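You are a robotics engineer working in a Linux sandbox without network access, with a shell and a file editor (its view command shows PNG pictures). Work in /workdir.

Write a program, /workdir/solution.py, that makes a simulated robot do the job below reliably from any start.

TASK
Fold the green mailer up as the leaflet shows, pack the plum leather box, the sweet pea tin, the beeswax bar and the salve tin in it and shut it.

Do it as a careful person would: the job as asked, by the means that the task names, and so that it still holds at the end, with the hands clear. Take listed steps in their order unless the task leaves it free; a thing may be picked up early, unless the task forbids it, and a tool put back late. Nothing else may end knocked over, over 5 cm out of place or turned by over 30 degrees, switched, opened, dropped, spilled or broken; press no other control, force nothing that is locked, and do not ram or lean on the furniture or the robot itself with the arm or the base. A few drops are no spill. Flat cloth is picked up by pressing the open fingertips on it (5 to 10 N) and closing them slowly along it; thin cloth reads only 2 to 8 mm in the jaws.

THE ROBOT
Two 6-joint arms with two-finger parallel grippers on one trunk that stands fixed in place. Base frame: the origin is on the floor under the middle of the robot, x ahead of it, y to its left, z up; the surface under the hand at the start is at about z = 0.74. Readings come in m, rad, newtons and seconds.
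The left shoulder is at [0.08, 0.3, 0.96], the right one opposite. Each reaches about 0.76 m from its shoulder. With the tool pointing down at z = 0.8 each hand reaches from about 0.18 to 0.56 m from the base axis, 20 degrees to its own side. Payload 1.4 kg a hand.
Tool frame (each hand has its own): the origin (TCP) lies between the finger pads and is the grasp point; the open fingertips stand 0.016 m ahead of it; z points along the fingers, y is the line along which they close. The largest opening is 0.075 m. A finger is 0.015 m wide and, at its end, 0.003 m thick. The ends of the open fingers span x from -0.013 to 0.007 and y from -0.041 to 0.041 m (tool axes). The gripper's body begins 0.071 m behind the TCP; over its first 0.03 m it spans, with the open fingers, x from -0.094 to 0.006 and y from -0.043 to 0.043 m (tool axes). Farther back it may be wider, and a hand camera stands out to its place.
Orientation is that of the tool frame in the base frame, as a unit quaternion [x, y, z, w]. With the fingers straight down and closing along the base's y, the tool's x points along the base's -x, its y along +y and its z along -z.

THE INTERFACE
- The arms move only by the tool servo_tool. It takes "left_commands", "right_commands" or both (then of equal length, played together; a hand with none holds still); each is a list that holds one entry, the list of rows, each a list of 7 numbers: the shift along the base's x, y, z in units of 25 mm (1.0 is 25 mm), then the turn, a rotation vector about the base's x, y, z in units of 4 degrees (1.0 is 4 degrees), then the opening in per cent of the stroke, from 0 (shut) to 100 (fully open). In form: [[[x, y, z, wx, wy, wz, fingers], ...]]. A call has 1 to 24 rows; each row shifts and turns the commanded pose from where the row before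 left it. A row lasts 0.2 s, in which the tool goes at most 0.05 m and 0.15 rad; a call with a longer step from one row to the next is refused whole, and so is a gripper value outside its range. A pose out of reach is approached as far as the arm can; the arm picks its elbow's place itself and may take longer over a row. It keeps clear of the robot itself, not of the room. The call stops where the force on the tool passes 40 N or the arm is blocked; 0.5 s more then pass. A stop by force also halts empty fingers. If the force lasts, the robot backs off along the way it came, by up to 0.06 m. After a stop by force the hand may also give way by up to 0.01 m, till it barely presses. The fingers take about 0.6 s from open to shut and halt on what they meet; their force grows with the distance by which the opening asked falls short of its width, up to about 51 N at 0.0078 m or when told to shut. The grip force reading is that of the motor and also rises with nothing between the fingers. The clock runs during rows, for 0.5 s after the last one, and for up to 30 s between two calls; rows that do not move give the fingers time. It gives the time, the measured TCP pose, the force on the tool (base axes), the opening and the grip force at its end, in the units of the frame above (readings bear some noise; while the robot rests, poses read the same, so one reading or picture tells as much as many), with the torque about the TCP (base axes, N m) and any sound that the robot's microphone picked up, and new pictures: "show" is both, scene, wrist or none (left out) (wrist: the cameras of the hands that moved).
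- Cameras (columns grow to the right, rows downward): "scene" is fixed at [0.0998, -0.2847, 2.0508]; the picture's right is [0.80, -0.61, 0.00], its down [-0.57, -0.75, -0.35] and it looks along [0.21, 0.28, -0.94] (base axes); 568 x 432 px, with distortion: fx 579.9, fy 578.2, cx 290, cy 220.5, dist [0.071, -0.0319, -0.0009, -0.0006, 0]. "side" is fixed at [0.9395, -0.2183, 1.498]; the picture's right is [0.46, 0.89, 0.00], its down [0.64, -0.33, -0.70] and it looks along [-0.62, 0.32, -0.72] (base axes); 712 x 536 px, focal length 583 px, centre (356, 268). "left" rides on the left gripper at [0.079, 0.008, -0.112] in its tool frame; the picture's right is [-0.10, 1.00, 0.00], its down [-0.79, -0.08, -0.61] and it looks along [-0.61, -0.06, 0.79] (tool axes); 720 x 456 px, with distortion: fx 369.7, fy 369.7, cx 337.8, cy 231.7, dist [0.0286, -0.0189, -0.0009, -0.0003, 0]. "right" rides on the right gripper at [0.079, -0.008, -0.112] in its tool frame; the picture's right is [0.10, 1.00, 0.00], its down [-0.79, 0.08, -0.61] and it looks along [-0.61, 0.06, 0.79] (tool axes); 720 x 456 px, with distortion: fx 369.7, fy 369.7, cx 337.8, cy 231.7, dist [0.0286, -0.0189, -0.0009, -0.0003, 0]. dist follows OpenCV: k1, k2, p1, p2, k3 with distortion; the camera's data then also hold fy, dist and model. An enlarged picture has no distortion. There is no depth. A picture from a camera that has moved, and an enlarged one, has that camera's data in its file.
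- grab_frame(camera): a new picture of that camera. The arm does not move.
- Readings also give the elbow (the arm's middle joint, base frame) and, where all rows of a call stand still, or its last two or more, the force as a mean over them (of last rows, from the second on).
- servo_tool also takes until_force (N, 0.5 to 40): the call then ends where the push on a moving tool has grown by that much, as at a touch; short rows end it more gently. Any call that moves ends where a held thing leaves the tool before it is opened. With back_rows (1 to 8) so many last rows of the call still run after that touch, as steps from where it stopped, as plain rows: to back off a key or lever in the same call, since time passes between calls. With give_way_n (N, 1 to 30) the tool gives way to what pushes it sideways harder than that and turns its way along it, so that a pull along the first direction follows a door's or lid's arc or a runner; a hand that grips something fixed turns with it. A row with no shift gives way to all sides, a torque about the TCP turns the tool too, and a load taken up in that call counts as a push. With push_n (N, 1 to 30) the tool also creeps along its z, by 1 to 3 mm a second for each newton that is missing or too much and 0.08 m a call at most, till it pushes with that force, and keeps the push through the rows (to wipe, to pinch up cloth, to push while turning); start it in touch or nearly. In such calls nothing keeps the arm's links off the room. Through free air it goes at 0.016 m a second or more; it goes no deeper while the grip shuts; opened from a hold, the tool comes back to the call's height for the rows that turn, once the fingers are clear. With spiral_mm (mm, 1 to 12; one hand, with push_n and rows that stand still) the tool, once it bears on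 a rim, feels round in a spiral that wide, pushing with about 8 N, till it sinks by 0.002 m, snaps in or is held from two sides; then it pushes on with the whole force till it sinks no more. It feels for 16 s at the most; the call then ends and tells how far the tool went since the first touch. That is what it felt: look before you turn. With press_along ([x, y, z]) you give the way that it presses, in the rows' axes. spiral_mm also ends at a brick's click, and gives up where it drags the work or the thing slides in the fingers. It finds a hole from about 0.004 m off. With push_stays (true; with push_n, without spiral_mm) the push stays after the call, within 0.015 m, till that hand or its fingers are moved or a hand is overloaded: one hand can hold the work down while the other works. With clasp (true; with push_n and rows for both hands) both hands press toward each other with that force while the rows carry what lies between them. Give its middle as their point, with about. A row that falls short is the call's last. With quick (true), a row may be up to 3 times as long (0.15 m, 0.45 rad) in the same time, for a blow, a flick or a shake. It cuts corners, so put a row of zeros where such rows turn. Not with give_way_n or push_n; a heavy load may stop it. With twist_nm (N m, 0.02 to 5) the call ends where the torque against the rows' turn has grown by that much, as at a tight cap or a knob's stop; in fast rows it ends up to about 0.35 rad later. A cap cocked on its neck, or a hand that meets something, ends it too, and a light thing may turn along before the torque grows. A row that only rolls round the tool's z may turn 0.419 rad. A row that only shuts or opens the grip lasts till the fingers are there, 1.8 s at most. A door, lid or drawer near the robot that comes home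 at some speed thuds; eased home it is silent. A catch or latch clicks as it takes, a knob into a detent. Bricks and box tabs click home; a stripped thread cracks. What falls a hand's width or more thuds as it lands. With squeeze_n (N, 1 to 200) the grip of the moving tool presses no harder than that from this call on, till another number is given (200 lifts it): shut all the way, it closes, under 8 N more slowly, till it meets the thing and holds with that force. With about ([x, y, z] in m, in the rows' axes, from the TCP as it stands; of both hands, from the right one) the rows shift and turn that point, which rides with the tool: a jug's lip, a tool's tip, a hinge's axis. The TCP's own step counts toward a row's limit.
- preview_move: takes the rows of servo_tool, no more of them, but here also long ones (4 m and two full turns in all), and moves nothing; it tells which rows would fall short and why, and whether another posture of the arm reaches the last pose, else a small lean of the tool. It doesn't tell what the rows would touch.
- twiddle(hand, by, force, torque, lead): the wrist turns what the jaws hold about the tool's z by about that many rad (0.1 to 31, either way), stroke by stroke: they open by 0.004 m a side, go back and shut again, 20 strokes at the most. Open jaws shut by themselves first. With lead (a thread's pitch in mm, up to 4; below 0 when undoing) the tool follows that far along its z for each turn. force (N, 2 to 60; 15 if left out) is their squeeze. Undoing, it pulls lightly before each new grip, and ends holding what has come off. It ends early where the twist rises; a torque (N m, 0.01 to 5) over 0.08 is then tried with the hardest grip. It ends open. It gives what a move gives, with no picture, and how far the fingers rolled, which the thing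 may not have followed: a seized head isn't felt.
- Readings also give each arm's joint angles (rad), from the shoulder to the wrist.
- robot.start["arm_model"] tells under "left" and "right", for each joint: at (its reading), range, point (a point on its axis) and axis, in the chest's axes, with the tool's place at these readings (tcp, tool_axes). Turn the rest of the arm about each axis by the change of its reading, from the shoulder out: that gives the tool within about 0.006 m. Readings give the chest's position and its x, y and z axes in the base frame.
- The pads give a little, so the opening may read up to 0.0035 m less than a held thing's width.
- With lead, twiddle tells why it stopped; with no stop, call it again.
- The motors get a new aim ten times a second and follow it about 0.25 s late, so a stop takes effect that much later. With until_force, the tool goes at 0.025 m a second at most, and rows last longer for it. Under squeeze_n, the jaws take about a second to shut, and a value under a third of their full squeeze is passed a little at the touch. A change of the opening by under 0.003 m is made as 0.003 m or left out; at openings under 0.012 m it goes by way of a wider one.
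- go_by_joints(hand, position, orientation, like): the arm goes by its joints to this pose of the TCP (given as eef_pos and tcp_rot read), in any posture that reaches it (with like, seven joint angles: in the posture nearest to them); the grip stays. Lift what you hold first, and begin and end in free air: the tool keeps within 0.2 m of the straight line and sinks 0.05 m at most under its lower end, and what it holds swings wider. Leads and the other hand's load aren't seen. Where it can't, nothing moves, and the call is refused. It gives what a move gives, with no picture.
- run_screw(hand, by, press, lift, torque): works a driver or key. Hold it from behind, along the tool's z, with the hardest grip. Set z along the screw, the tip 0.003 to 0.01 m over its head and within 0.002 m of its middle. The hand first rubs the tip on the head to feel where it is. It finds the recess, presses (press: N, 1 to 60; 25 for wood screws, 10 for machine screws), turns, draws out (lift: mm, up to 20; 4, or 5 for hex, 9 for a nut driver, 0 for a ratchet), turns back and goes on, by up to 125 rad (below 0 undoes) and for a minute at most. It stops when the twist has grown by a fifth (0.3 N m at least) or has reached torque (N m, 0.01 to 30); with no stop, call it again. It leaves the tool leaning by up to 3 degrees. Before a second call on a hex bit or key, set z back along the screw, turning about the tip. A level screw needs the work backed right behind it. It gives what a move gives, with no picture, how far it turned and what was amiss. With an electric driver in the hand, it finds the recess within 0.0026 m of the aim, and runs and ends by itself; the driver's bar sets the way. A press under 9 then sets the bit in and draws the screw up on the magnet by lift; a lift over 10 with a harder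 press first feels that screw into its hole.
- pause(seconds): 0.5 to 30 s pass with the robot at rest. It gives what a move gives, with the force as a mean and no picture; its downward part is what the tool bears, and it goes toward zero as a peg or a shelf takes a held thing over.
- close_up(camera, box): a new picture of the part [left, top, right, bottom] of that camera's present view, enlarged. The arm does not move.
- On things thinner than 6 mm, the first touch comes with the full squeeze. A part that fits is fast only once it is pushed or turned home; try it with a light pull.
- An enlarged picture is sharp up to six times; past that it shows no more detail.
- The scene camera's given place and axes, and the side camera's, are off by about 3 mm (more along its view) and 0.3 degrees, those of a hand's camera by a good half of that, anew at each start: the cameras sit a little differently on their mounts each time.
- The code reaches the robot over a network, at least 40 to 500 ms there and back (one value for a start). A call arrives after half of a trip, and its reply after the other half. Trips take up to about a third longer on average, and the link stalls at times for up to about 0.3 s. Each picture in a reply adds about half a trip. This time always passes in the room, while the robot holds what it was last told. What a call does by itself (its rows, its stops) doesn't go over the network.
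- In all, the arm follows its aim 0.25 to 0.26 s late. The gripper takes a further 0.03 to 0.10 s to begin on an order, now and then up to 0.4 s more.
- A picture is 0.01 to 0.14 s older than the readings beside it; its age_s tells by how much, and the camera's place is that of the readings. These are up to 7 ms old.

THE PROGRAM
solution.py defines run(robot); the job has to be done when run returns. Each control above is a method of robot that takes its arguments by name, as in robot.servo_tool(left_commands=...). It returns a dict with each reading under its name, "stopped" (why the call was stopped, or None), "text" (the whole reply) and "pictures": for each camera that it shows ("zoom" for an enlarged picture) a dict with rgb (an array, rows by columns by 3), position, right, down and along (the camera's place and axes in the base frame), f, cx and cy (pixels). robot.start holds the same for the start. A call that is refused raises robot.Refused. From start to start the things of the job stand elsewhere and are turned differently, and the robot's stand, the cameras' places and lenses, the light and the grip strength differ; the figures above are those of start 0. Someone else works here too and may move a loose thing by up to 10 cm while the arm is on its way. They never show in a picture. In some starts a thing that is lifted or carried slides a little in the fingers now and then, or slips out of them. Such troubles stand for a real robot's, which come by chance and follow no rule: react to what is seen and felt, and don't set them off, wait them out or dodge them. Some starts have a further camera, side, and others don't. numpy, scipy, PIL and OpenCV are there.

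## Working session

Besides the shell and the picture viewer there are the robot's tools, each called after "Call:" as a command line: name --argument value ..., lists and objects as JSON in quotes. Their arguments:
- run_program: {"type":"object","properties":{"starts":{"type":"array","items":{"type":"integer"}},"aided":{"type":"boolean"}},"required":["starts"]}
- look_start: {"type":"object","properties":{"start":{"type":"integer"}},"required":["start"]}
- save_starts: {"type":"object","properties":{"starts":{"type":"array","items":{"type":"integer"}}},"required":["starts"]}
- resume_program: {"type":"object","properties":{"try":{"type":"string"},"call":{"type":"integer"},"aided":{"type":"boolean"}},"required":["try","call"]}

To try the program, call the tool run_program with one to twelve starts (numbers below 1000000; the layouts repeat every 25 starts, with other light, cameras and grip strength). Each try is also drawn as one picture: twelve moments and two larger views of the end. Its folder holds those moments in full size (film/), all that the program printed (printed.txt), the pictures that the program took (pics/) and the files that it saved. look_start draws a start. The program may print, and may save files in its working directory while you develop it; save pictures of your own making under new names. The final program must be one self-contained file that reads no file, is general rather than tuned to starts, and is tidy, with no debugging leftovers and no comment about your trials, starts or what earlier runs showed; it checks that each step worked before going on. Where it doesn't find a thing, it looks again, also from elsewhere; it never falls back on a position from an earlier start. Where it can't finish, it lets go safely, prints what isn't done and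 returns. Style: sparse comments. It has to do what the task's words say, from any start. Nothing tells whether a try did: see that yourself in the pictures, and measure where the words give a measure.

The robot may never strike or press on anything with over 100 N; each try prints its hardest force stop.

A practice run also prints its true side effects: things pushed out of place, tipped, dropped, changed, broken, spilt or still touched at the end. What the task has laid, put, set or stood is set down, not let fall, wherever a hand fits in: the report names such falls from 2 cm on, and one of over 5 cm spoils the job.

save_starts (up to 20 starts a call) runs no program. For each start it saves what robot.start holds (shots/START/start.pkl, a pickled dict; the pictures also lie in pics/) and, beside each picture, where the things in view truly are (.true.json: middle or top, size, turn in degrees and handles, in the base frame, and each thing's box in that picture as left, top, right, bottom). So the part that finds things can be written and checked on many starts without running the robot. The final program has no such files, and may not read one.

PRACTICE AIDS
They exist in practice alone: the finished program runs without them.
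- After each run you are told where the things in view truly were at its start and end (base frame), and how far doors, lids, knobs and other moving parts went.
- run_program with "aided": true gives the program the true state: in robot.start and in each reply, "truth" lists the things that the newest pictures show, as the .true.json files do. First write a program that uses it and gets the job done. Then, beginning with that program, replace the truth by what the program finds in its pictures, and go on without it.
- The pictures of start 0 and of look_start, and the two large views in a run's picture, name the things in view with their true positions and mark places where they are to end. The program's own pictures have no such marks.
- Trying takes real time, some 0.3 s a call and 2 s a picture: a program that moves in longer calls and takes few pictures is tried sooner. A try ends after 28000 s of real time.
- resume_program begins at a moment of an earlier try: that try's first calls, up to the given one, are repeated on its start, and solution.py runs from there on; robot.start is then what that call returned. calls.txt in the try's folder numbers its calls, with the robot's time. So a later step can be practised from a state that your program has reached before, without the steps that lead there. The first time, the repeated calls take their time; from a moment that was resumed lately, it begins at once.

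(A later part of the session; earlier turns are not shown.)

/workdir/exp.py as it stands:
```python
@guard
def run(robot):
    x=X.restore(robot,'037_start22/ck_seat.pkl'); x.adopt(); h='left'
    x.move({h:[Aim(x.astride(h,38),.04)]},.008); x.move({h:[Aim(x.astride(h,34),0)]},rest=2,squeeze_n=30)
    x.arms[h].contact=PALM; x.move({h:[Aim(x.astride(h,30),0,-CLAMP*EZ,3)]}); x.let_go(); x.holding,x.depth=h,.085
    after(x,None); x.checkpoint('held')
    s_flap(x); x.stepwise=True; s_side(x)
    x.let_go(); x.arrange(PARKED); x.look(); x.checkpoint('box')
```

```bash
cd /workdir; ls; ls runs | tail -20; wc -l src/*.py flow.py exp.py
```

```text
__pycache__
blank.py
cal1.pkl
cal1.py
cal2.py
cal3.pkl
cal3.py
cal4.py
cal5.py
cal6.py
cal7.py
dev.py
dry.py
exp.py
feas.py
feas.txt
flow.py
geo.py
grip.py
ident.py
kin.py
last.sh
lg.sh
log.txt
ls_truth.py
mk.sh
mont.py
old
pics
pk.pkl
pk.py
plate.py
runs
shots
solution.py
src
start0
sub.py
t1.py
t2.py
t3.py
t4.py
t5.py
t6.py
t7.py
t8.py
t9.py
util.py
vis.py
027_start22
028_start16
028_start2
028_start22
028_start5
029_start16
029_start2
029_start22
029_start5
030_start16
031_start2
031_start22
031_start5
032_start22
033_start22
034_start22
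035_start22
036_start22
037_start22
038_start22
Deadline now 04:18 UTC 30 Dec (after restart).
Run 038: second side: walls stay 87 under first lock, top reaches 98. Pinch at z=38/30 N too weak to slide tabs -> pinch LOW (lean 40, tip z 20), no re-orientation (drags box 10 mm).
Lid plan: pack; hold by pressing side-wall top (bridge pose, tips y>=101); tuck pre-crease by pinch to ~112 (NOT more: its spring holds the lid); wings push to 160 at s=40,d=38; jaws straddle lid/tuck corner (tau 110 at lid 62), then press.
  141 src/a_core.py
   90 src/b_model.py
  245 src/c_space.py
  325 src/d_view.py
  192 src/e_motion.py
   36 src/f_sight.py
  501 src/g_work.py
   41 src/h_job.py
  105 src/x_base.py
   61 flow.py
    8 exp.py
 1745 total
```

```bash
cd /workdir; cat src/a_core.py src/b_model.py
```

```text
import re
from contextlib import suppress
from itertools import product

import cv2
import numpy as np
from scipy.spatial.transform import Rotation as Rot

HANDS = ('left', 'right')
SIDE = {'left': 1, 'right': -1}
OTHER = {'left': 'right', 'right': 'left'}
EX, EY, EZ = np.eye(3)
TABLE_Z = 0.74
rad, deg = np.radians, np.degrees


class Failure(Exception):
    pass


class Stopped(Failure):
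    pass


def mm(*values):
    return np.array(values, float) / 1000


def unit(v):
    return np.asarray(v, float) / np.linalg.norm(v)


def rot(axis, angle):
    return cv2.Rodrigues(np.asarray(axis, float) * float(angle))[0]


def rotvec(R):
    return Rot.from_matrix(R).as_rotvec()


def pose(R=np.eye(3), p=(0, 0, 0)):
    T = np.zeros(np.broadcast_shapes(np.shape(R)[:-2], np.shape(p)[:-1]) + (4, 4))
    T[..., :3, :3], T[..., :3, 3], T[..., 3, 3] = R, p, 1
    return T


def inv(T):
    return pose(T[:3, :3].T, -T[:3, :3].T @ T[:3, 3])


def apply(T, X):
    return np.asarray(X, float) @ T[:3, :3].T + T[:3, 3]


def hinge(point, axis, angle):
    R = rot(axis, angle)
    return pose(R, point - R @ point)


def shifted(T, by):
    return pose(p=by) @ T


def between(A, B, t):
    turn = rotvec(B[:3, :3] @ A[:3, :3].T)
    return pose(rot(turn, t) @ A[:3, :3], A[:3, 3] + t * (B[:3, 3] - A[:3, 3]))


def distance(A, B):
    return np.linalg.norm(A[:3, 3] - B[:3, 3]), np.linalg.norm(rotvec(A[:3, :3] @ B[:3, :3].T))


def heading(T):
    return np.arctan2(T[1, 0], T[0, 0])


def steps(first, last, size):
    return np.linspace(first, last, max(2, int(np.ceil(abs(last - first) / size)) + 1))


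Q_MIN = np.array([-2.583, -1.536, 0.035, -1.536, 0.035, -2.059])
Q_MAX = np.array([3.019, 2.059, 3.054, 1.536, 3.107, 2.059])
STIFFNESS = np.array([80, 80, 80, 10, 10, 10.0])
UPPER_ARM, FOREARM = 0.264, np.hypot(0.245, 0.06)
DOWN = np.diag([-1.0, 1.0, -1.0])
TIP, PALM, SLANT = mm(0, 0, 16), mm(6, 0, -71), mm(-33, 0, -6.4)
STROKE = 0.075


def joint_frames(hand, q):
    """Tool pose, and a point and the axis of each joint."""
    s = SIDE[hand]
    q0, q1, q2, q3, q4, q5 = np.moveaxis(q, -1, 0)[..., None]
    ahead = np.cos(q0) * EX - s * np.sin(q0) * EY
    across = np.cos(q0) * EY + s * np.sin(q0) * EX

    def slanted(angle):
        return np.sin(angle) * ahead + np.cos(angle) * EZ

    foot = 0 * ahead + (0.06, 0.3 * s, 0.96)
    shoulder = foot + 0.02 * ahead
    elbow = shoulder + UPPER_ARM * slanted(q1)
    top = elbow + 0.245 * slanted(q1 + q2) + 0.06 * slanted(q1 + q2 - np.pi / 2)
    down, forward = slanted(q1 + q2 + q3), slanted(q1 + q2 + q3 - np.pi / 2)
    wrist = top + 0.074 * down
    z, side = np.sin(q4) * down - s * np.cos(q4) * across, np.sin(q4) * across + s * np.cos(q4) * down
    x, y = -np.cos(q5) * forward - s * np.sin(q5) * side, np.cos(q5) * side - s * np.sin(q5) * forward
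    return (pose(np.stack([x, y, z], -1), wrist + 0.044 * x + 0.1663 * z),
            np.stack([foot, shoulder, elbow, top, wrist, wrist], -2),
            np.stack([0 * ahead - s * EZ, across, across, across, s * forward, -s * z], -2))


def give(hand, q, push, contact=TIP):
    """How far the soft joints' aims must lead for this point of the tool to exert this force."""
    T, points, axes = joint_frames(hand, q)
    tip = T[..., None, :3, :] @ (*contact, 1)
    return np.cross(axes, tip - points) @ np.asarray(push, float) / STIFFNESS


def solve_joints(hand, T):
    """Elbow-up joint angles for tool poses; the elbow's angle is negative where the arm is too short."""
    s = SIDE[hand]
    x, y, z = np.moveaxis(T[..., :3, :] @ (-0.044, 0, -0.1663, 1) - (0.06, 0.3 * s, 0.96), -1, 0)
    yaw = np.arctan2(y, x)
    R = T[..., :3, :3] @ DOWN
    cos, sin = np.cos(yaw)[..., None], np.sin(yaw)[..., None]
    ahead, across = cos * R[..., 0, :] + sin * R[..., 1, :], cos * R[..., 1, :] - sin * R[..., 0, :]
    pitch = np.arctan2(ahead[..., 2], R[..., 2, 2])
    lean = -np.arcsin(np.clip(across[..., 2], -1, 1))
    roll = np.arctan2(across[..., 0], across[..., 1])
    u, v = np.hypot(x, y) - 0.02 + 0.074 * np.sin(pitch), z + 0.074 * np.cos(pitch)
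    c = (u * u + v * v - UPPER_ARM ** 2 - FOREARM ** 2) / (2 * UPPER_ARM * FOREARM)
    bend = np.arccos(np.clip(c, -1, 1))
    shoulder = np.arctan2(u, v) - np.arctan2(FOREARM * np.sin(bend), UPPER_ARM + FOREARM * np.cos(bend))
    elbow = np.where(c > 1, -c, bend + np.arctan2(0.06, 0.245))
    return np.stack([-s * yaw, shoulder, elbow, pitch + np.pi - shoulder - elbow, np.pi / 2 + s * lean, s * roll], -1)


def joint_room(q):
    """How far the joints are from their limits, and the elbow and the wrist from lying straight."""
    return np.min([np.minimum(q - Q_MIN, Q_MAX - q).min(-1), q[..., 2] - 0.5, q[..., 4] - 0.09], 0)


# The blank, in its own frame: origin under the middle of the floor, x toward the lid, y to the left.
CARD = 0.0028


class Panel:
    def __init__(self, parent, point, axis, outline, holes=()):
        self.parent, self.axis, self.point = parent, np.array(axis, float), mm(*point, 500 * CARD)
        self.rings = [np.array(ring, float) / 1000 for ring in (outline, *holes)]
        self.length = np.ptp(self.rings[0] @ self.axis[:2])
        hull = cv2.convexHull(np.array(outline, np.float32))[:, 0] / 1000
        sides = np.roll(hull, -1, 0) - hull
        self.walls = np.c_[sides[:, 1], -sides[:, 0]] / np.linalg.norm(sides, axis=1)[:, None]
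        self.limits = (self.walls * hull).sum(1)
        spots, normals = [], []
        for k, ring in enumerate(self.rings):
            ahead = np.roll(ring, -1, 0)
            sense = np.sign((ring[:, 0] * ahead[:, 1] - ring[:, 1] * ahead[:, 0]).sum()) * (-1 if k else 1)
            for a, b in zip(ring, ahead):
                n = int(round(np.linalg.norm(b - a) / 0.005))
                for t in (np.arange(n) + 0.5) / max(n, 1):
                    spots.append([*(a + t * (b - a)), 0])
                    normals.append(sense * unit([b[1] - a[1], a[0] - b[0], 0]))
        self.spots, self.normals = np.array(spots), np.array(normals)
        self.corners = np.r_[np.c_[hull, 0 * hull[:, 0]], self.spots[::5]] + CARD / 2 * EZ

    def beyond(self, flat):
        return (self.walls @ flat.T - self.limits[:, None]).max(0)


def make_panels():
    def both(half):
        return half + [(x, -y) for x, y in half[::-1]]

    def wide(half):
        return half + [(-x, y) for x, y in half[::-1]]

    slots = [[(a * 21.5, b * 98.8), (a * 49, b * 98.8), (a * 49, b * 104), (a * 21.5, b * 104)]
             for a in (1, -1) for b in (1, -1)]
    panels = {
        'floor': Panel(None, (0, 0), EZ, both([(-66.5, 108.2), (66.5, 108.2)]), slots),
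        'front': Panel('floor', (-66.5, 0), EY, both(
            [(-123.3, 2), (-124.8, 5.6), (-128.4, 9.5), (-134, 11.3), (-134, 105), (-66.5, 105)])),
        'back': Panel('floor', (66.5, 0), -EY, both([(66.5, 105), (134.2, 105)])),
        'lid': Panel('back', (134.2, 0), -EY, both([(134.2, 97.5), (263.5, 97.5)])),
        'tuck': Panel('lid', (263.5, 0), -EY, both(
            [(263.5, 91.8), (302, 91.8), (311, 90.3), (317.7, 86.5), (323.3, 78.8), (325, 70)]))}
    ear = [(70, 104.8), (70, 162.5), (73.5, 166.6), (116, 166.6), (129, 142.5), (131.3, 104.8)]
    for hand, s in SIDE.items():
        for name, parent, at, outline in (
                ('front ear', 'front', 104.8, [(-x, y) for x, y in ear]),
                ('back ear', 'back', 104.8, ear),
                ('outer', 'floor', 108.2, wide([(68, 108.2), (68, 176.3)])),
                ('top', hand + ' outer', 176.3, wide([(64, 176.3), (64, 183.1)])),
                ('inner', hand + ' top', 183.1, wide([(62.8, 183.1), (60.5, 248.3)])),
                ('wing', 'lid', 96, [(137, 96), (139, 106.5), (143, 115), (151, 126), (162.3, 136.3),
                                     (191.8, 155.2), (235.8, 155.2), (257.6, 96)])):
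            panels[f'{hand} {name}'] = Panel(parent, (0, s * at), s * EX, [(x, s * y) for x, y in outline])
    for name, panel in panels.items():
        outside = (panel.spots + 0.0007 * panel.normals)[:, :2]
        panel.cut = np.all([other.beyond(outside) > 0 for other in panels.values() if other is not panel], 0)
        panel.chain = [] if panel.parent is None else panels[panel.parent].chain + [name]
    return panels


PANELS = make_panels()
FOLDS = [name for name in PANELS if name != 'floor']


def panel_poses(M, angles):
    """Pose of each panel, from the floor's pose and the fold angles in degrees."""
    poses = {'floor': M}
    for name in FOLDS:
        panel = PANELS[name]
        poses[name] = poses[panel.parent] @ hinge(panel.point, panel.axis, rad(angles.get(name, 0)))
    return poses


def first_hit(eye, targets, poses, skip=None):
    """How far along each ray (1 at its target) the first panel lies."""
    nearest = np.full(len(targets), np.inf)
    for name, T in poses.items():
        if name != skip:
            start = (eye - T[:3, 3]) @ T[:3, :3]
            rays = (targets - eye) @ T[:3, :3]
            t = (np.clip(start[2], 0, CARD) - start[2]) / (rays[:, 2] + 1e-12)
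            hit = (t > 0) & (PANELS[name].beyond(start[:2] + t[:, None] * rays[:, :2]) < 0)
            nearest[hit] = np.minimum(nearest[hit], t[hit])
    return nearest
```

```bash
cd /workdir; cat src/c_space.py src/e_motion.py
```

```text
def finger_balls():
    """Rows of x, y (outward from the pad), z and radius in mm."""
    balls = []
    for z, r, n in ((14.5, 1.5, 3), (8, 2, 3), (0, 2.4, 4), (-10, 3, 5), (-22, 5, 5), (-36, 8, 5), (-52, 11, 5), (-64, 12, 5)):
        slant = max(-94, -6 - (16 - z) * 88 / 73)
        for t in np.linspace(0, 1, n):
            thick = max(min(r, 3), r * (1 - 0.4 * t))
            balls.append((6 - r + t * (slant + 1.5 * thick - 6 + r), thick, z, thick))
    return balls


def tool_balls(hand, finger, rail):
    """Centres, radii and the jaw that carries each."""
    eye = np.array([90, 8 * SIDE[hand], -122])
    balls = [(x, jaw * y, z, r, jaw) for x, y, z, r in finger for jaw in (1, -1)]
    balls += [(*ball, 0) for ball in rail]
    balls += [(-44, 0, -115, 32, 0), (-44, 0, -140, 33, 0), (-44, 0, -170, 42, 0), (*eye, 20, 0)]
    balls += [(*(eye * (t, t, 1)), 10, 0) for t in (0, 0.22, 0.44, 0.66)]
    balls = np.array(balls, float)
    return balls[:, :3] / 1000, balls[:, 3] / 1000, balls[:, 4]


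FINE = {hand: tool_balls(hand, finger_balls(),
                         [(x, y, -86, 15) for x in (-79, -56, -32, -9) for y in (-28, 0, 28)]
                         + [(x, y, -78, 7) for x in (-87, -1) for y in (-36, 36)]) for hand in HANDS}
COARSE = {hand: tool_balls(hand, [(-3, 2, 4, 13), (-17, 5, -22, 24), (-14, 10, -55, 25), (-48, 9, -50, 24), (-81, 11, -64, 19)],
                           [(x, y, -85, 28) for x in (-74, -14) for y in (-23, 23)]) for hand in HANDS}
LINK_RADII = mm(41, 42, 41, 35, 35, 35, 52, 52, 46, 38, 38, 38)


def body(hand, q, gap, model):
    """Centres and radii of balls that cover the hand and the arm, for several sets of joint angles."""
    centres, radii, jaws = model[hand]
    centres = centres + np.outer(jaws * gap / 2, EY)
    T, points, axes = joint_frames(hand, np.reshape(q, (-1, 6)))
    _, shoulder, elbow, top, wrist, _ = points.transpose(1, 0, 2)
    knee = elbow + (top - elbow) * 0.29 + np.cross(top - elbow, axes[:, 1]) * 0.175
    links = [wrist + 0.063 * SIDE[hand] * axes[:, 4], (wrist + top) / 2] + [top + t * (knee - top) for t in (0, 0.24, 0.48, 0.72, 1)]
    links += [(knee + elbow) / 2] + [elbow + t * (shoulder - elbow) for t in (0, 0.25, 0.5, 0.75)]
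    tool = centres @ T[:, :3, :3].transpose(0, 2, 1) + T[:, None, :3, 3]
    return np.concatenate([tool, np.stack(links, 1)], 1), np.r_[radii, LINK_RADII]


def box_distance(X, T, half):
    beyond = np.abs(apply(inv(T), X)) - half
    return np.linalg.norm(np.maximum(beyond, 0), axis=-1) + np.minimum(beyond.max(-1), 0)


STAND = [(pose(p=(0.025, 0, 0.82)), mm(135, 440, 30)), (pose(p=(-0.1, 0, 1.2)), mm(40, 40, 400))]
MARGINS = np.r_[np.clip(0.14 * np.linalg.norm(FINE['left'][0] - TIP, axis=1) - 0.003, -0.002, 0.014), np.full(len(LINK_RADII), 0.016)]
ARM_MARGIN, STAND_MARGIN = 0.024, 0.016
TIGHT = 60


def stand_room(X, radii):
    return np.min([(box_distance(X[:, :-3], *box) - radii[:-3]).min(1) for box in STAND], 0)


def apart(left, right):
    (X, a), (Y, b) = left, right
    return (np.linalg.norm(X[:, :, None] - Y[:, None], axis=-1) - a[:, None] - b).min((1, 2))


def overlap(X, radii, others):
    flat, (centres, sizes) = X.reshape(-1, 3).astype(np.float32), (np.float32(part) for part in others)
    room = np.sqrt(np.abs((flat ** 2).sum(1) + (centres ** 2).sum(1)[:, None] - 2 * centres @ flat.T)) - sizes[:, None]
    return (radii - room.min(0).reshape(X.shape[:2])).max(1)


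class Space:
    """What a hand keeps clear of: the table, panels, boxes, the robot's stand and the other arm.

    The arms keep apart both where they are and where their aims lead, as the robot's own check asks."""

    def __init__(self, panels, boxes=(), arm=None, lead=None):
        self.panels, self.boxes, self.arm, self.lead = panels, list(boxes), arm, lead

    def beside(self, hand, T, gap, push=(0, 0, 0)):
        q = solve_joints(hand, T)
        arm, lead = ((X[0], radii) for X, radii in (body(hand, a, gap, COARSE) for a in (q, q + give(hand, q, push))))
        return Space(self.panels, self.boxes, arm, lead)

    def room(self, X, reach):
        room = X[:, 2] - TABLE_Z
        for T, half in self.boxes:
            near = np.flatnonzero(X[:, 2] < T[2, 3] + np.abs(T[2, :3]) @ half + reach)
            room[near] = np.minimum(room[near], box_distance(X[near], T, half))
        for name, T in self.panels.items():
            off = np.abs(X @ T[:3, 2] - T[:3, 3] @ T[:3, 2] - CARD / 2) - CARD / 2
            near = np.flatnonzero(off < reach)
            flat = (X[near] - T[:3, 3]) @ T[:3, :2]
            beyond = PANELS[name].beyond(flat)
            room[near] = np.minimum(room[near], np.hypot(np.maximum(beyond, 0), np.maximum(off[near], 0)))
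        return room

    def pierced(self, hand, T, gap):
        """For sequences of tool poses: at which of them a finger has passed through a panel."""
        centres, _, jaws = FINE[hand]
        X = (centres + np.outer(jaws * gap / 2, EY)) @ np.swapaxes(T[..., :3, :3], -1, -2) + T[..., None, :3, 3]
        hits = np.zeros(X.shape[:-1], bool)[..., 1:, :]
        for name, frame in self.panels.items():
            local = apply(inv(frame), X) - CARD / 2 * EZ
            before, after = local[..., :-1, :, :], local[..., 1:, :, :]
            over = before[..., 2] * after[..., 2] < 0
            before, after = before[over], after[over]
            flat = (before + (after - before) * before[:, 2:] / (before - after)[:, 2:])[:, :2]
            hits[over] |= PANELS[name].beyond(flat) < 0.002
        return np.cumsum(hits.any(-1), -1) > 0

    def cost(self, hand, T, gap, extra=0.0, push=(0, 0, 0)):
        """Roughly the square, in mm, of how much room is missing at each tool pose; over TIGHT is too little."""
        q = solve_joints(hand, T)
        cost = (np.maximum(0.16 - joint_room(q), 0) * 75) ** 2
        live = np.flatnonzero(cost < 400)
        cost[cost >= 400] = 1e4
        if not len(live):
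            return cost
        places = [(q[live], self.arm)]
        if np.any(push) or self.arm and np.any(self.arm[0] != self.lead[0]):
            lead = q[live] + give(hand, q[live], push)
            cost[live] += (np.maximum(0.06 - joint_room(lead), 0) * 100) ** 2
            places.append((lead, self.lead))
        lack = np.zeros(len(live))
        for angles, other in places:
            X, radii = body(hand, angles, gap, COARSE)
            lack = np.maximum(lack, STAND_MARGIN - stand_room(X, radii))
            if other:
                lack = np.maximum(lack, overlap(X, radii, other) + ARM_MARGIN + extra)
        cost[live] += (800 * lack) ** 2
        live = live[cost[live] < 400]
        X, radii = body(hand, q[live], gap, FINE)
        reach = np.tile(radii + MARGINS + extra, len(live))
        lack = 1000 * np.maximum(reach - self.room(X.reshape(-1, 3), reach), 0).reshape(X.shape[:2])
        cost[live] += 0.7 * lack.max(1, initial=0) ** 2 + 0.15 * (lack ** 2).sum(1)
        return cost


def orientations():
    k = np.arange(190) + 0.5
    tilt, bearing = np.arccos(1 - 1.1 * k / len(k)), k * np.pi * (3 - 5 ** 0.5)
    leans = Rot.from_rotvec(np.c_[np.cos(bearing), np.sin(bearing), 0 * k] * tilt[:, None]).as_matrix()
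    return np.array([lean @ rot(EZ, roll) @ DOWN for lean in leans for roll in rad(np.arange(0, 360, 15))])


ORIENTATIONS = orientations()
JITTER = Rot.from_rotvec(np.r_[[[0, 0, 0]], np.random.default_rng(0).normal(0, rad(4), (120, 3))]).as_matrix()


class Station:
    """A moment of a stroke: place(R) gives the tool poses for orientations R, and what each costs."""

    def __init__(self, space, gap=0.0, push=(0, 0, 0), place=None):
        self.place, self.space, self.gap, self.push = place, space, gap, push


def steer(hand, stations):
    """Tool poses through the stations that keep the most room and turn little, and the worst cost among them."""
    options = [ORIENTATIONS] * len(stations)
    for _ in range(3):
        layers, total = [], None
        for station, R in zip(stations, options):
            T, wish = station.place(R)
            T, wish = T[wish < 200], wish[wish < 200]
            cost = station.space.cost(hand, T, station.gap, push=station.push)
            keep = np.flatnonzero(cost < 400)
            if not len(keep):
                return None, np.inf
            T, cost, own = T[keep], cost[keep], (cost + wish)[keep]
            came = None
            if layers:
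                now, last = (np.float32(deg(solve_joints(hand, poses))) for poses in (T, layers[-1][0]))
                turn = (now ** 2).sum(1)[:, None] + (last ** 2).sum(1) - 2 * now @ last.T
                through = total.astype(np.float32) + 0.02 * turn + 2 * np.maximum(turn - 26 ** 2, 0)
                came = through.argmin(1)
                own = own + through[np.arange(len(came)), came]
            layers.append((T, cost, came))
            total = own
        k, path, worst = total.argmin(), [], 0
        for T, cost, came in layers[::-1]:
            path.insert(0, T[k])
            worst = max(worst, cost[k])
            k = None if came is None else came[k]
        options = [JITTER @ T[:3, :3] for T in path]
    if np.abs(np.diff(solve_joints(hand, np.array(path)), axis=0)).max() > rad(32):
        worst = max(worst, 2 * TIGHT)
    return path, worst


def choose(hand, strokes, stations, wish):
    """The best of several whole strokes (stroke, station, 4, 4), and its worst cost."""
    worst, total = np.zeros(len(strokes)), np.array(wish, float)
    for k, station in enumerate(stations):
        live = np.flatnonzero(worst < 400)
        cost = station.space.cost(hand, strokes[live, k], station.gap, push=station.push)
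        worst[live] = np.maximum(worst[live], cost)
        total[live] += cost / len(stations)
    best = np.argmin(total + worst)
    return best, worst[best]


def joint_line(hand, A, B, step=0.02):
    a, b = solve_joints(hand, A), solve_joints(hand, B)
    shift, turn = distance(A, B)
    n = int(np.ceil(max(shift, 0.22 * turn, 0.2 * np.abs(a - b).max(), step) / step))
    return joint_frames(hand, a + np.arange(1, n + 1)[:, None] / n * (b - a))[0]


def route(hand, A, B, gaps, space, extra, tries):
    """A way between two tool poses that is clear for both openings of the jaws, as a list of poses, or None."""
    random = np.random.default_rng(1)
    cramped = {gap: 10 + 1.3 * space.cost(hand, np.array([A, B]), gap, extra) for gap in gaps}

    def clear(T):
        fade = np.clip(1.3 - np.linalg.norm(T[:, None, :3, 3] - [A[:3, 3], B[:3, 3]], axis=2) / 0.03, 0, 1)
        return all(np.all(space.cost(hand, T, gap, extra) < np.maximum((fade * ends).max(1), 20)) for gap, ends in cramped.items())

    def leg(C, D):
        line = np.concatenate([[C], joint_line(hand, C, D, 0.008)])
        return clear(line[::5]) and not any(space.pierced(hand, line, gap).any() for gap in gaps) and clear(line)

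    def exits(T):
        ways = (EZ, -T[:3, 2], unit(EZ / 2 - T[:3, 2]), unit(EZ + SIDE[hand] * EY), SIDE[hand] * EY, unit(EZ - EX))
        places = [shifted(T, length * way) for length in (0.04, 0.08, 0.13) for way in ways]
        return [T] + [C for C in places if clear(C[None]) and leg(T, C)]

    if leg(A, B):
        return list(joint_line(hand, A, B))
    starts, ends = exits(A), exits(B)
    ways = [(C, D) for C in starts for D in ends]
    ways.sort(key=lambda way: sum(distance(*pair)[0] for pair in zip((A, *way), (*way, B))))
    ways = ways[1:40]
    for k in range(tries):
        C, D = starts[random.integers(len(starts))], ends[random.integers(len(ends))]
        via = between(C, D, random.uniform(0.2, 0.8))
        spread = 0.03 + 0.0008 * k
        via = pose(rot(random.normal(0, 4 * spread, 3), 1) @ via[:3, :3],
                   via[:3, 3] + spread * (random.normal(0, 1, 3) + EZ + SIDE[hand] * EY / 2))
        if clear(via[None]):
            ways.append((C, via, D))
    for way in ways:
        if all(leg(C, D) for C, D in zip(way, way[1:])):
            return [T for C, D in zip((A, *way), (*way, B)) if C is not D for T in joint_line(hand, C, D)]
    return None


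FLEX, BACKLASH = mm(1.3, 1.3, 1.3, 9, 14, 10), mm(2.7, 0.7, 0, 2.2, 1.8, 1.8)
FRICTION, FRICTION_RISE = mm(6.3, 9.5, 1, 9, 9, 9), mm(1.5, 1.6, 3.5, 6, 9, 6)
WRIST_LAG = np.array([0, 0, 0, 0.8, 0.8, 0.8])


def loads(hand, q, push, contact=TIP):
    """Torque on each joint from the arm's weight and from the fingertips' push."""
    T, points, axes = joint_frames(hand, q)
    masses = ((1.4, points[1:3].mean(0), 2), (1.0, points[2:4].mean(0), 3), (0.45, points[4], 4), (0.9, apply(T, (-0.03, 0, -0.09)), 6))
    weight = sum(9.81 * mass * np.cross(centre - points, axes)[:, 2] * (np.arange(6) < joints) for mass, centre, joints in masses)
    return weight - give(hand, q, push, contact) * STIFFNESS


def slack(load, way):
    """How far each link stands from where its motor reads."""
    return FLEX * load + BACKLASH * np.clip(4 * load - way * np.maximum(1 - np.abs(4 * load), 0), -1, 1)


class Aim:
    """A wanted true tool pose, with the jaws' opening and the force that the fingertips are to exert."""

    def __init__(self, T, gap=None, push=(0, 0, 0), rows=0.01):
        self.T, self.gap, self.push, self.rows = T, gap, np.array(push, float), rows


class Arm:
    """Turns wanted poses into commands that allow for the joints' offsets, friction and softness."""

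    contact = TIP

    def __init__(self, hand, reading, belief):
        self.hand, self.belief = hand, belief
        self.read(reading)
        self.restart(STROKE)

    def read(self, reading):
        self.q = np.delete(reading[self.hand + '_joint angles'], 2)
        self.gap = reading[self.hand + '_finger_gap']
        self.force = np.array(reading[self.hand + '_ft_force'])

    def restart(self, gap):
        self.way, self.trim, self.push = np.zeros(6), np.zeros(6), np.zeros(3)
        self.wanted, self.path = self.q, self.links
        self.sent, self.aim = joint_frames(self.hand, self.q)[0], Aim(self.T, gap)

    @property
    def links(self):
        return self.q + slack(loads(self.hand, self.q, self.push, self.contact), self.way)

    @property
    def T(self):
        return self.belief.tool(self.hand, self.links)

    def command(self, aim):
        """The joint angles that are wanted, and those to be asked for."""
        q = self.belief.joints(self.hand, aim.T)
        moved, load = q - self.path, loads(self.hand, q, aim.push, self.contact)
        self.way = np.clip(self.way + moved / 0.002, -1, 1)
        self.trim = self.trim * np.exp(-np.abs(moved) / 0.03)
        self.path, self.wanted, self.aim, self.push = q, q - slack(load, self.way), aim, aim.push
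        return q, self.wanted + self.way * (FRICTION + FRICTION_RISE * np.abs(load)) + self.trim + give(self.hand, q, aim.push, self.contact)

    def correct(self):
        """Lean on each joint that has stuck short of its place."""
        miss = self.wanted - self.q
        off = np.abs(miss) > np.array([1.5, 1.5, 1.5, 3, 3, 8]) / 1000
        turned = off & (np.sign(miss) != self.way)
        self.trim = np.where(turned, 0, self.trim + off * np.clip(miss, -0.012, 0.012))
        self.way = np.where(off, np.sign(miss), self.way)

    def follow(self, aims):
        """The poses to ask for, with a lead for the wrist, which lags behind the other joints."""
        first = self.path
        path, asked = (np.array(part) for part in zip(*map(self.command, aims)))
        path = np.vstack([first, path, path[-1]])
        asked += WRIST_LAG * (path[2:] - path[:-2]) / 2
        return joint_frames(self.hand, np.clip(asked, Q_MIN + 0.01, Q_MAX - 0.01))[0]

    def rows_to(self, T, gap, n):
        rows, self.sent = [row(self.sent, T, gap, n)] * n, T
        return rows


def row(A, B, gap, parts=1):
    shift, turn = (B[:3, 3] - A[:3, 3]) / 0.025, deg(rotvec(B[:3, :3] @ A[:3, :3].T)) / 4
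    return [float(v) for v in (*shift / parts, *turn / parts, np.clip(100 * gap / STROKE, 0, 100))]


def spread(last, path, step, turn):
    """One aim a row along a list of aims, at an even pace."""
    aims = [last]
    for aim in path:
        aims.append(Aim(aim.T, aims[-1].gap if aim.gap is None else aim.gap, aim.push, aim.rows))
    lengths = [max(d / step, a / turn, np.linalg.norm(A.push - B.push) / 8, B.rows)
               for A, B in zip(aims, aims[1:]) for d, a in [distance(A.T, B.T)]]
    marks = np.r_[0, np.cumsum(lengths)]

    def at(share):
        k = min(np.searchsorted(marks, share * marks[-1] - 1e-9), len(lengths))
        A, B, t = aims[k - 1], aims[k], (share * marks[-1] - marks[k - 1]) / lengths[k - 1]
        return Aim(between(A.T, B.T, t), A.gap + t * (B.gap - A.gap), A.push + t * (B.push - A.push))

    return marks[-1], at


class Rig:
    def __init__(self, robot):
        self.robot, self.belief = robot, Belief()
        self.arms = {hand: Arm(hand, robot.start, self.belief) for hand in HANDS}

    def call(self, control, **arguments):
        reply = getattr(self.robot, control)(**arguments)
        if 'left_joint angles' in reply:
            for arm in self.arms.values():
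                arm.read(reply)
        return reply

    def move(self, paths, step=0.025, turn=0.11, rest=0, carrying=False, **options):
        """Take the hands together along their lists of aims."""
        saved = {hand: dict(vars(arm)) for hand, arm in self.arms.items()}
        paths = {hand: spread(self.arms[hand].aim, path, step, turn) for hand, path in paths.items()}
        count = int(np.ceil(max(length for length, _ in paths.values())))
        aims = {hand: [at(min(k / count, 1)) for k in range(1, count + rest + 2)] for hand, (_, at) in paths.items()}
        asked = {hand: self.arms[hand].follow(aims[hand]) for hand in paths}
        rows, sent, gaps = self.cut_up(asked, {hand: [aim.gap for aim in aims[hand]] for hand in paths})
        if not self.allowed(sent, saved):
            for hand, arm in self.arms.items():
                vars(arm).update(saved[hand])
            raise Failure('the arms would come too near each other')
        done = 0
        while done < len(sent['left']):
            reply = self.call('servo_tool', **{hand + '_commands': [r[done:done + 24]] for hand, r in rows.items()}, **options)
            if not carrying and 'left the tool' in (reply['stopped'] or ''):
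                done = min(done + int(re.search(r'\d+', reply['stopped'])[0]), len(sent['left']) - 1)
                for hand in paths:
                    self.arms[hand].sent = joint_frames(hand, self.arms[hand].q)[0]
                rows, sent, gaps = self.cut_up({hand: sent[hand][done:] for hand in paths}, {hand: gaps[hand][done:] for hand in paths})
                done = 0
            elif reply['stopped'] or 'out of reach' in reply['text']:
                for hand in paths:
                    self.realign(hand, reply['stopped'])
                raise Stopped(f"a hand was held up ({reply['stopped'] or 'out of reach'})")
            else:
                done += 24

    def cut_up(self, asked, gaps):
        """Rows that are short enough, with the poses and openings that they lead to."""
        rows, sent, openings = {hand: [] for hand in asked}, {hand: [] for hand in HANDS}, {hand: [] for hand in asked}
        for k in range(max(map(len, asked.values()))):
            n = int(np.ceil(max(max(d / 0.049, a / 0.148, 1) for hand in asked for d, a in [distance(self.arms[hand].sent, asked[hand][k])])))
            for hand in asked:
                rows[hand] += self.arms[hand].rows_to(asked[hand][k], gaps[hand][k], n)
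                openings[hand] += [gaps[hand][k]] * n
            for hand, arm in self.arms.items():
                sent[hand] += [arm.sent] * n
        return rows, {hand: np.array(poses) for hand, poses in sent.items()}, openings

    def allowed(self, sent, saved):
        """Where the way is tight, ask the robot whether it would follow it."""
        balls = {hand: body(hand, solve_joints(hand, poses), self.arms[hand].aim.gap, COARSE) for hand, poses in sent.items()}
        room = apart(*balls.values())
        for X, radii in balls.values():
            room = np.minimum(room, stand_room(X, radii))
        tight = [k for k in np.argsort(room)[:8] if room[k] < 0.012]
        if not tight:
            return True
        rows = {}
        for hand, poses in sent.items():
            picked = [saved[hand]['sent'], *poses[sorted({*tight, *range(0, max(tight), len(poses) // 15 + 1)})]]
            rows[hand + '_commands'] = [[row(A, B, self.arms[hand].aim.gap) for A, B in zip(picked, picked[1:])]]
        return 'fall short' not in self.call('preview_move', **rows)['text']

    def realign(self, hand, stopped):
        arm = self.arms[hand]
        T = joint_frames(hand, arm.q)[0]
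        if not stopped:
            with suppress(self.robot.Refused):
                self.call('go_by_joints', hand=hand, position=T[:3, 3].tolist(),
                          orientation=Rot.from_matrix(T[:3, :3]).as_quat().tolist())
        arm.restart(arm.aim.gap)
        arm.sent = T

    def settle(self, hands, within=0.002, tries=2):
        for _ in range(tries):
            late = [hand for hand in hands if distance(self.arms[hand].T, self.arms[hand].aim.T)[0] > within]
            if not late:
                return
            for hand in late:
                self.arms[hand].correct()
            self.move({hand: [self.arms[hand].aim] for hand in late})
```

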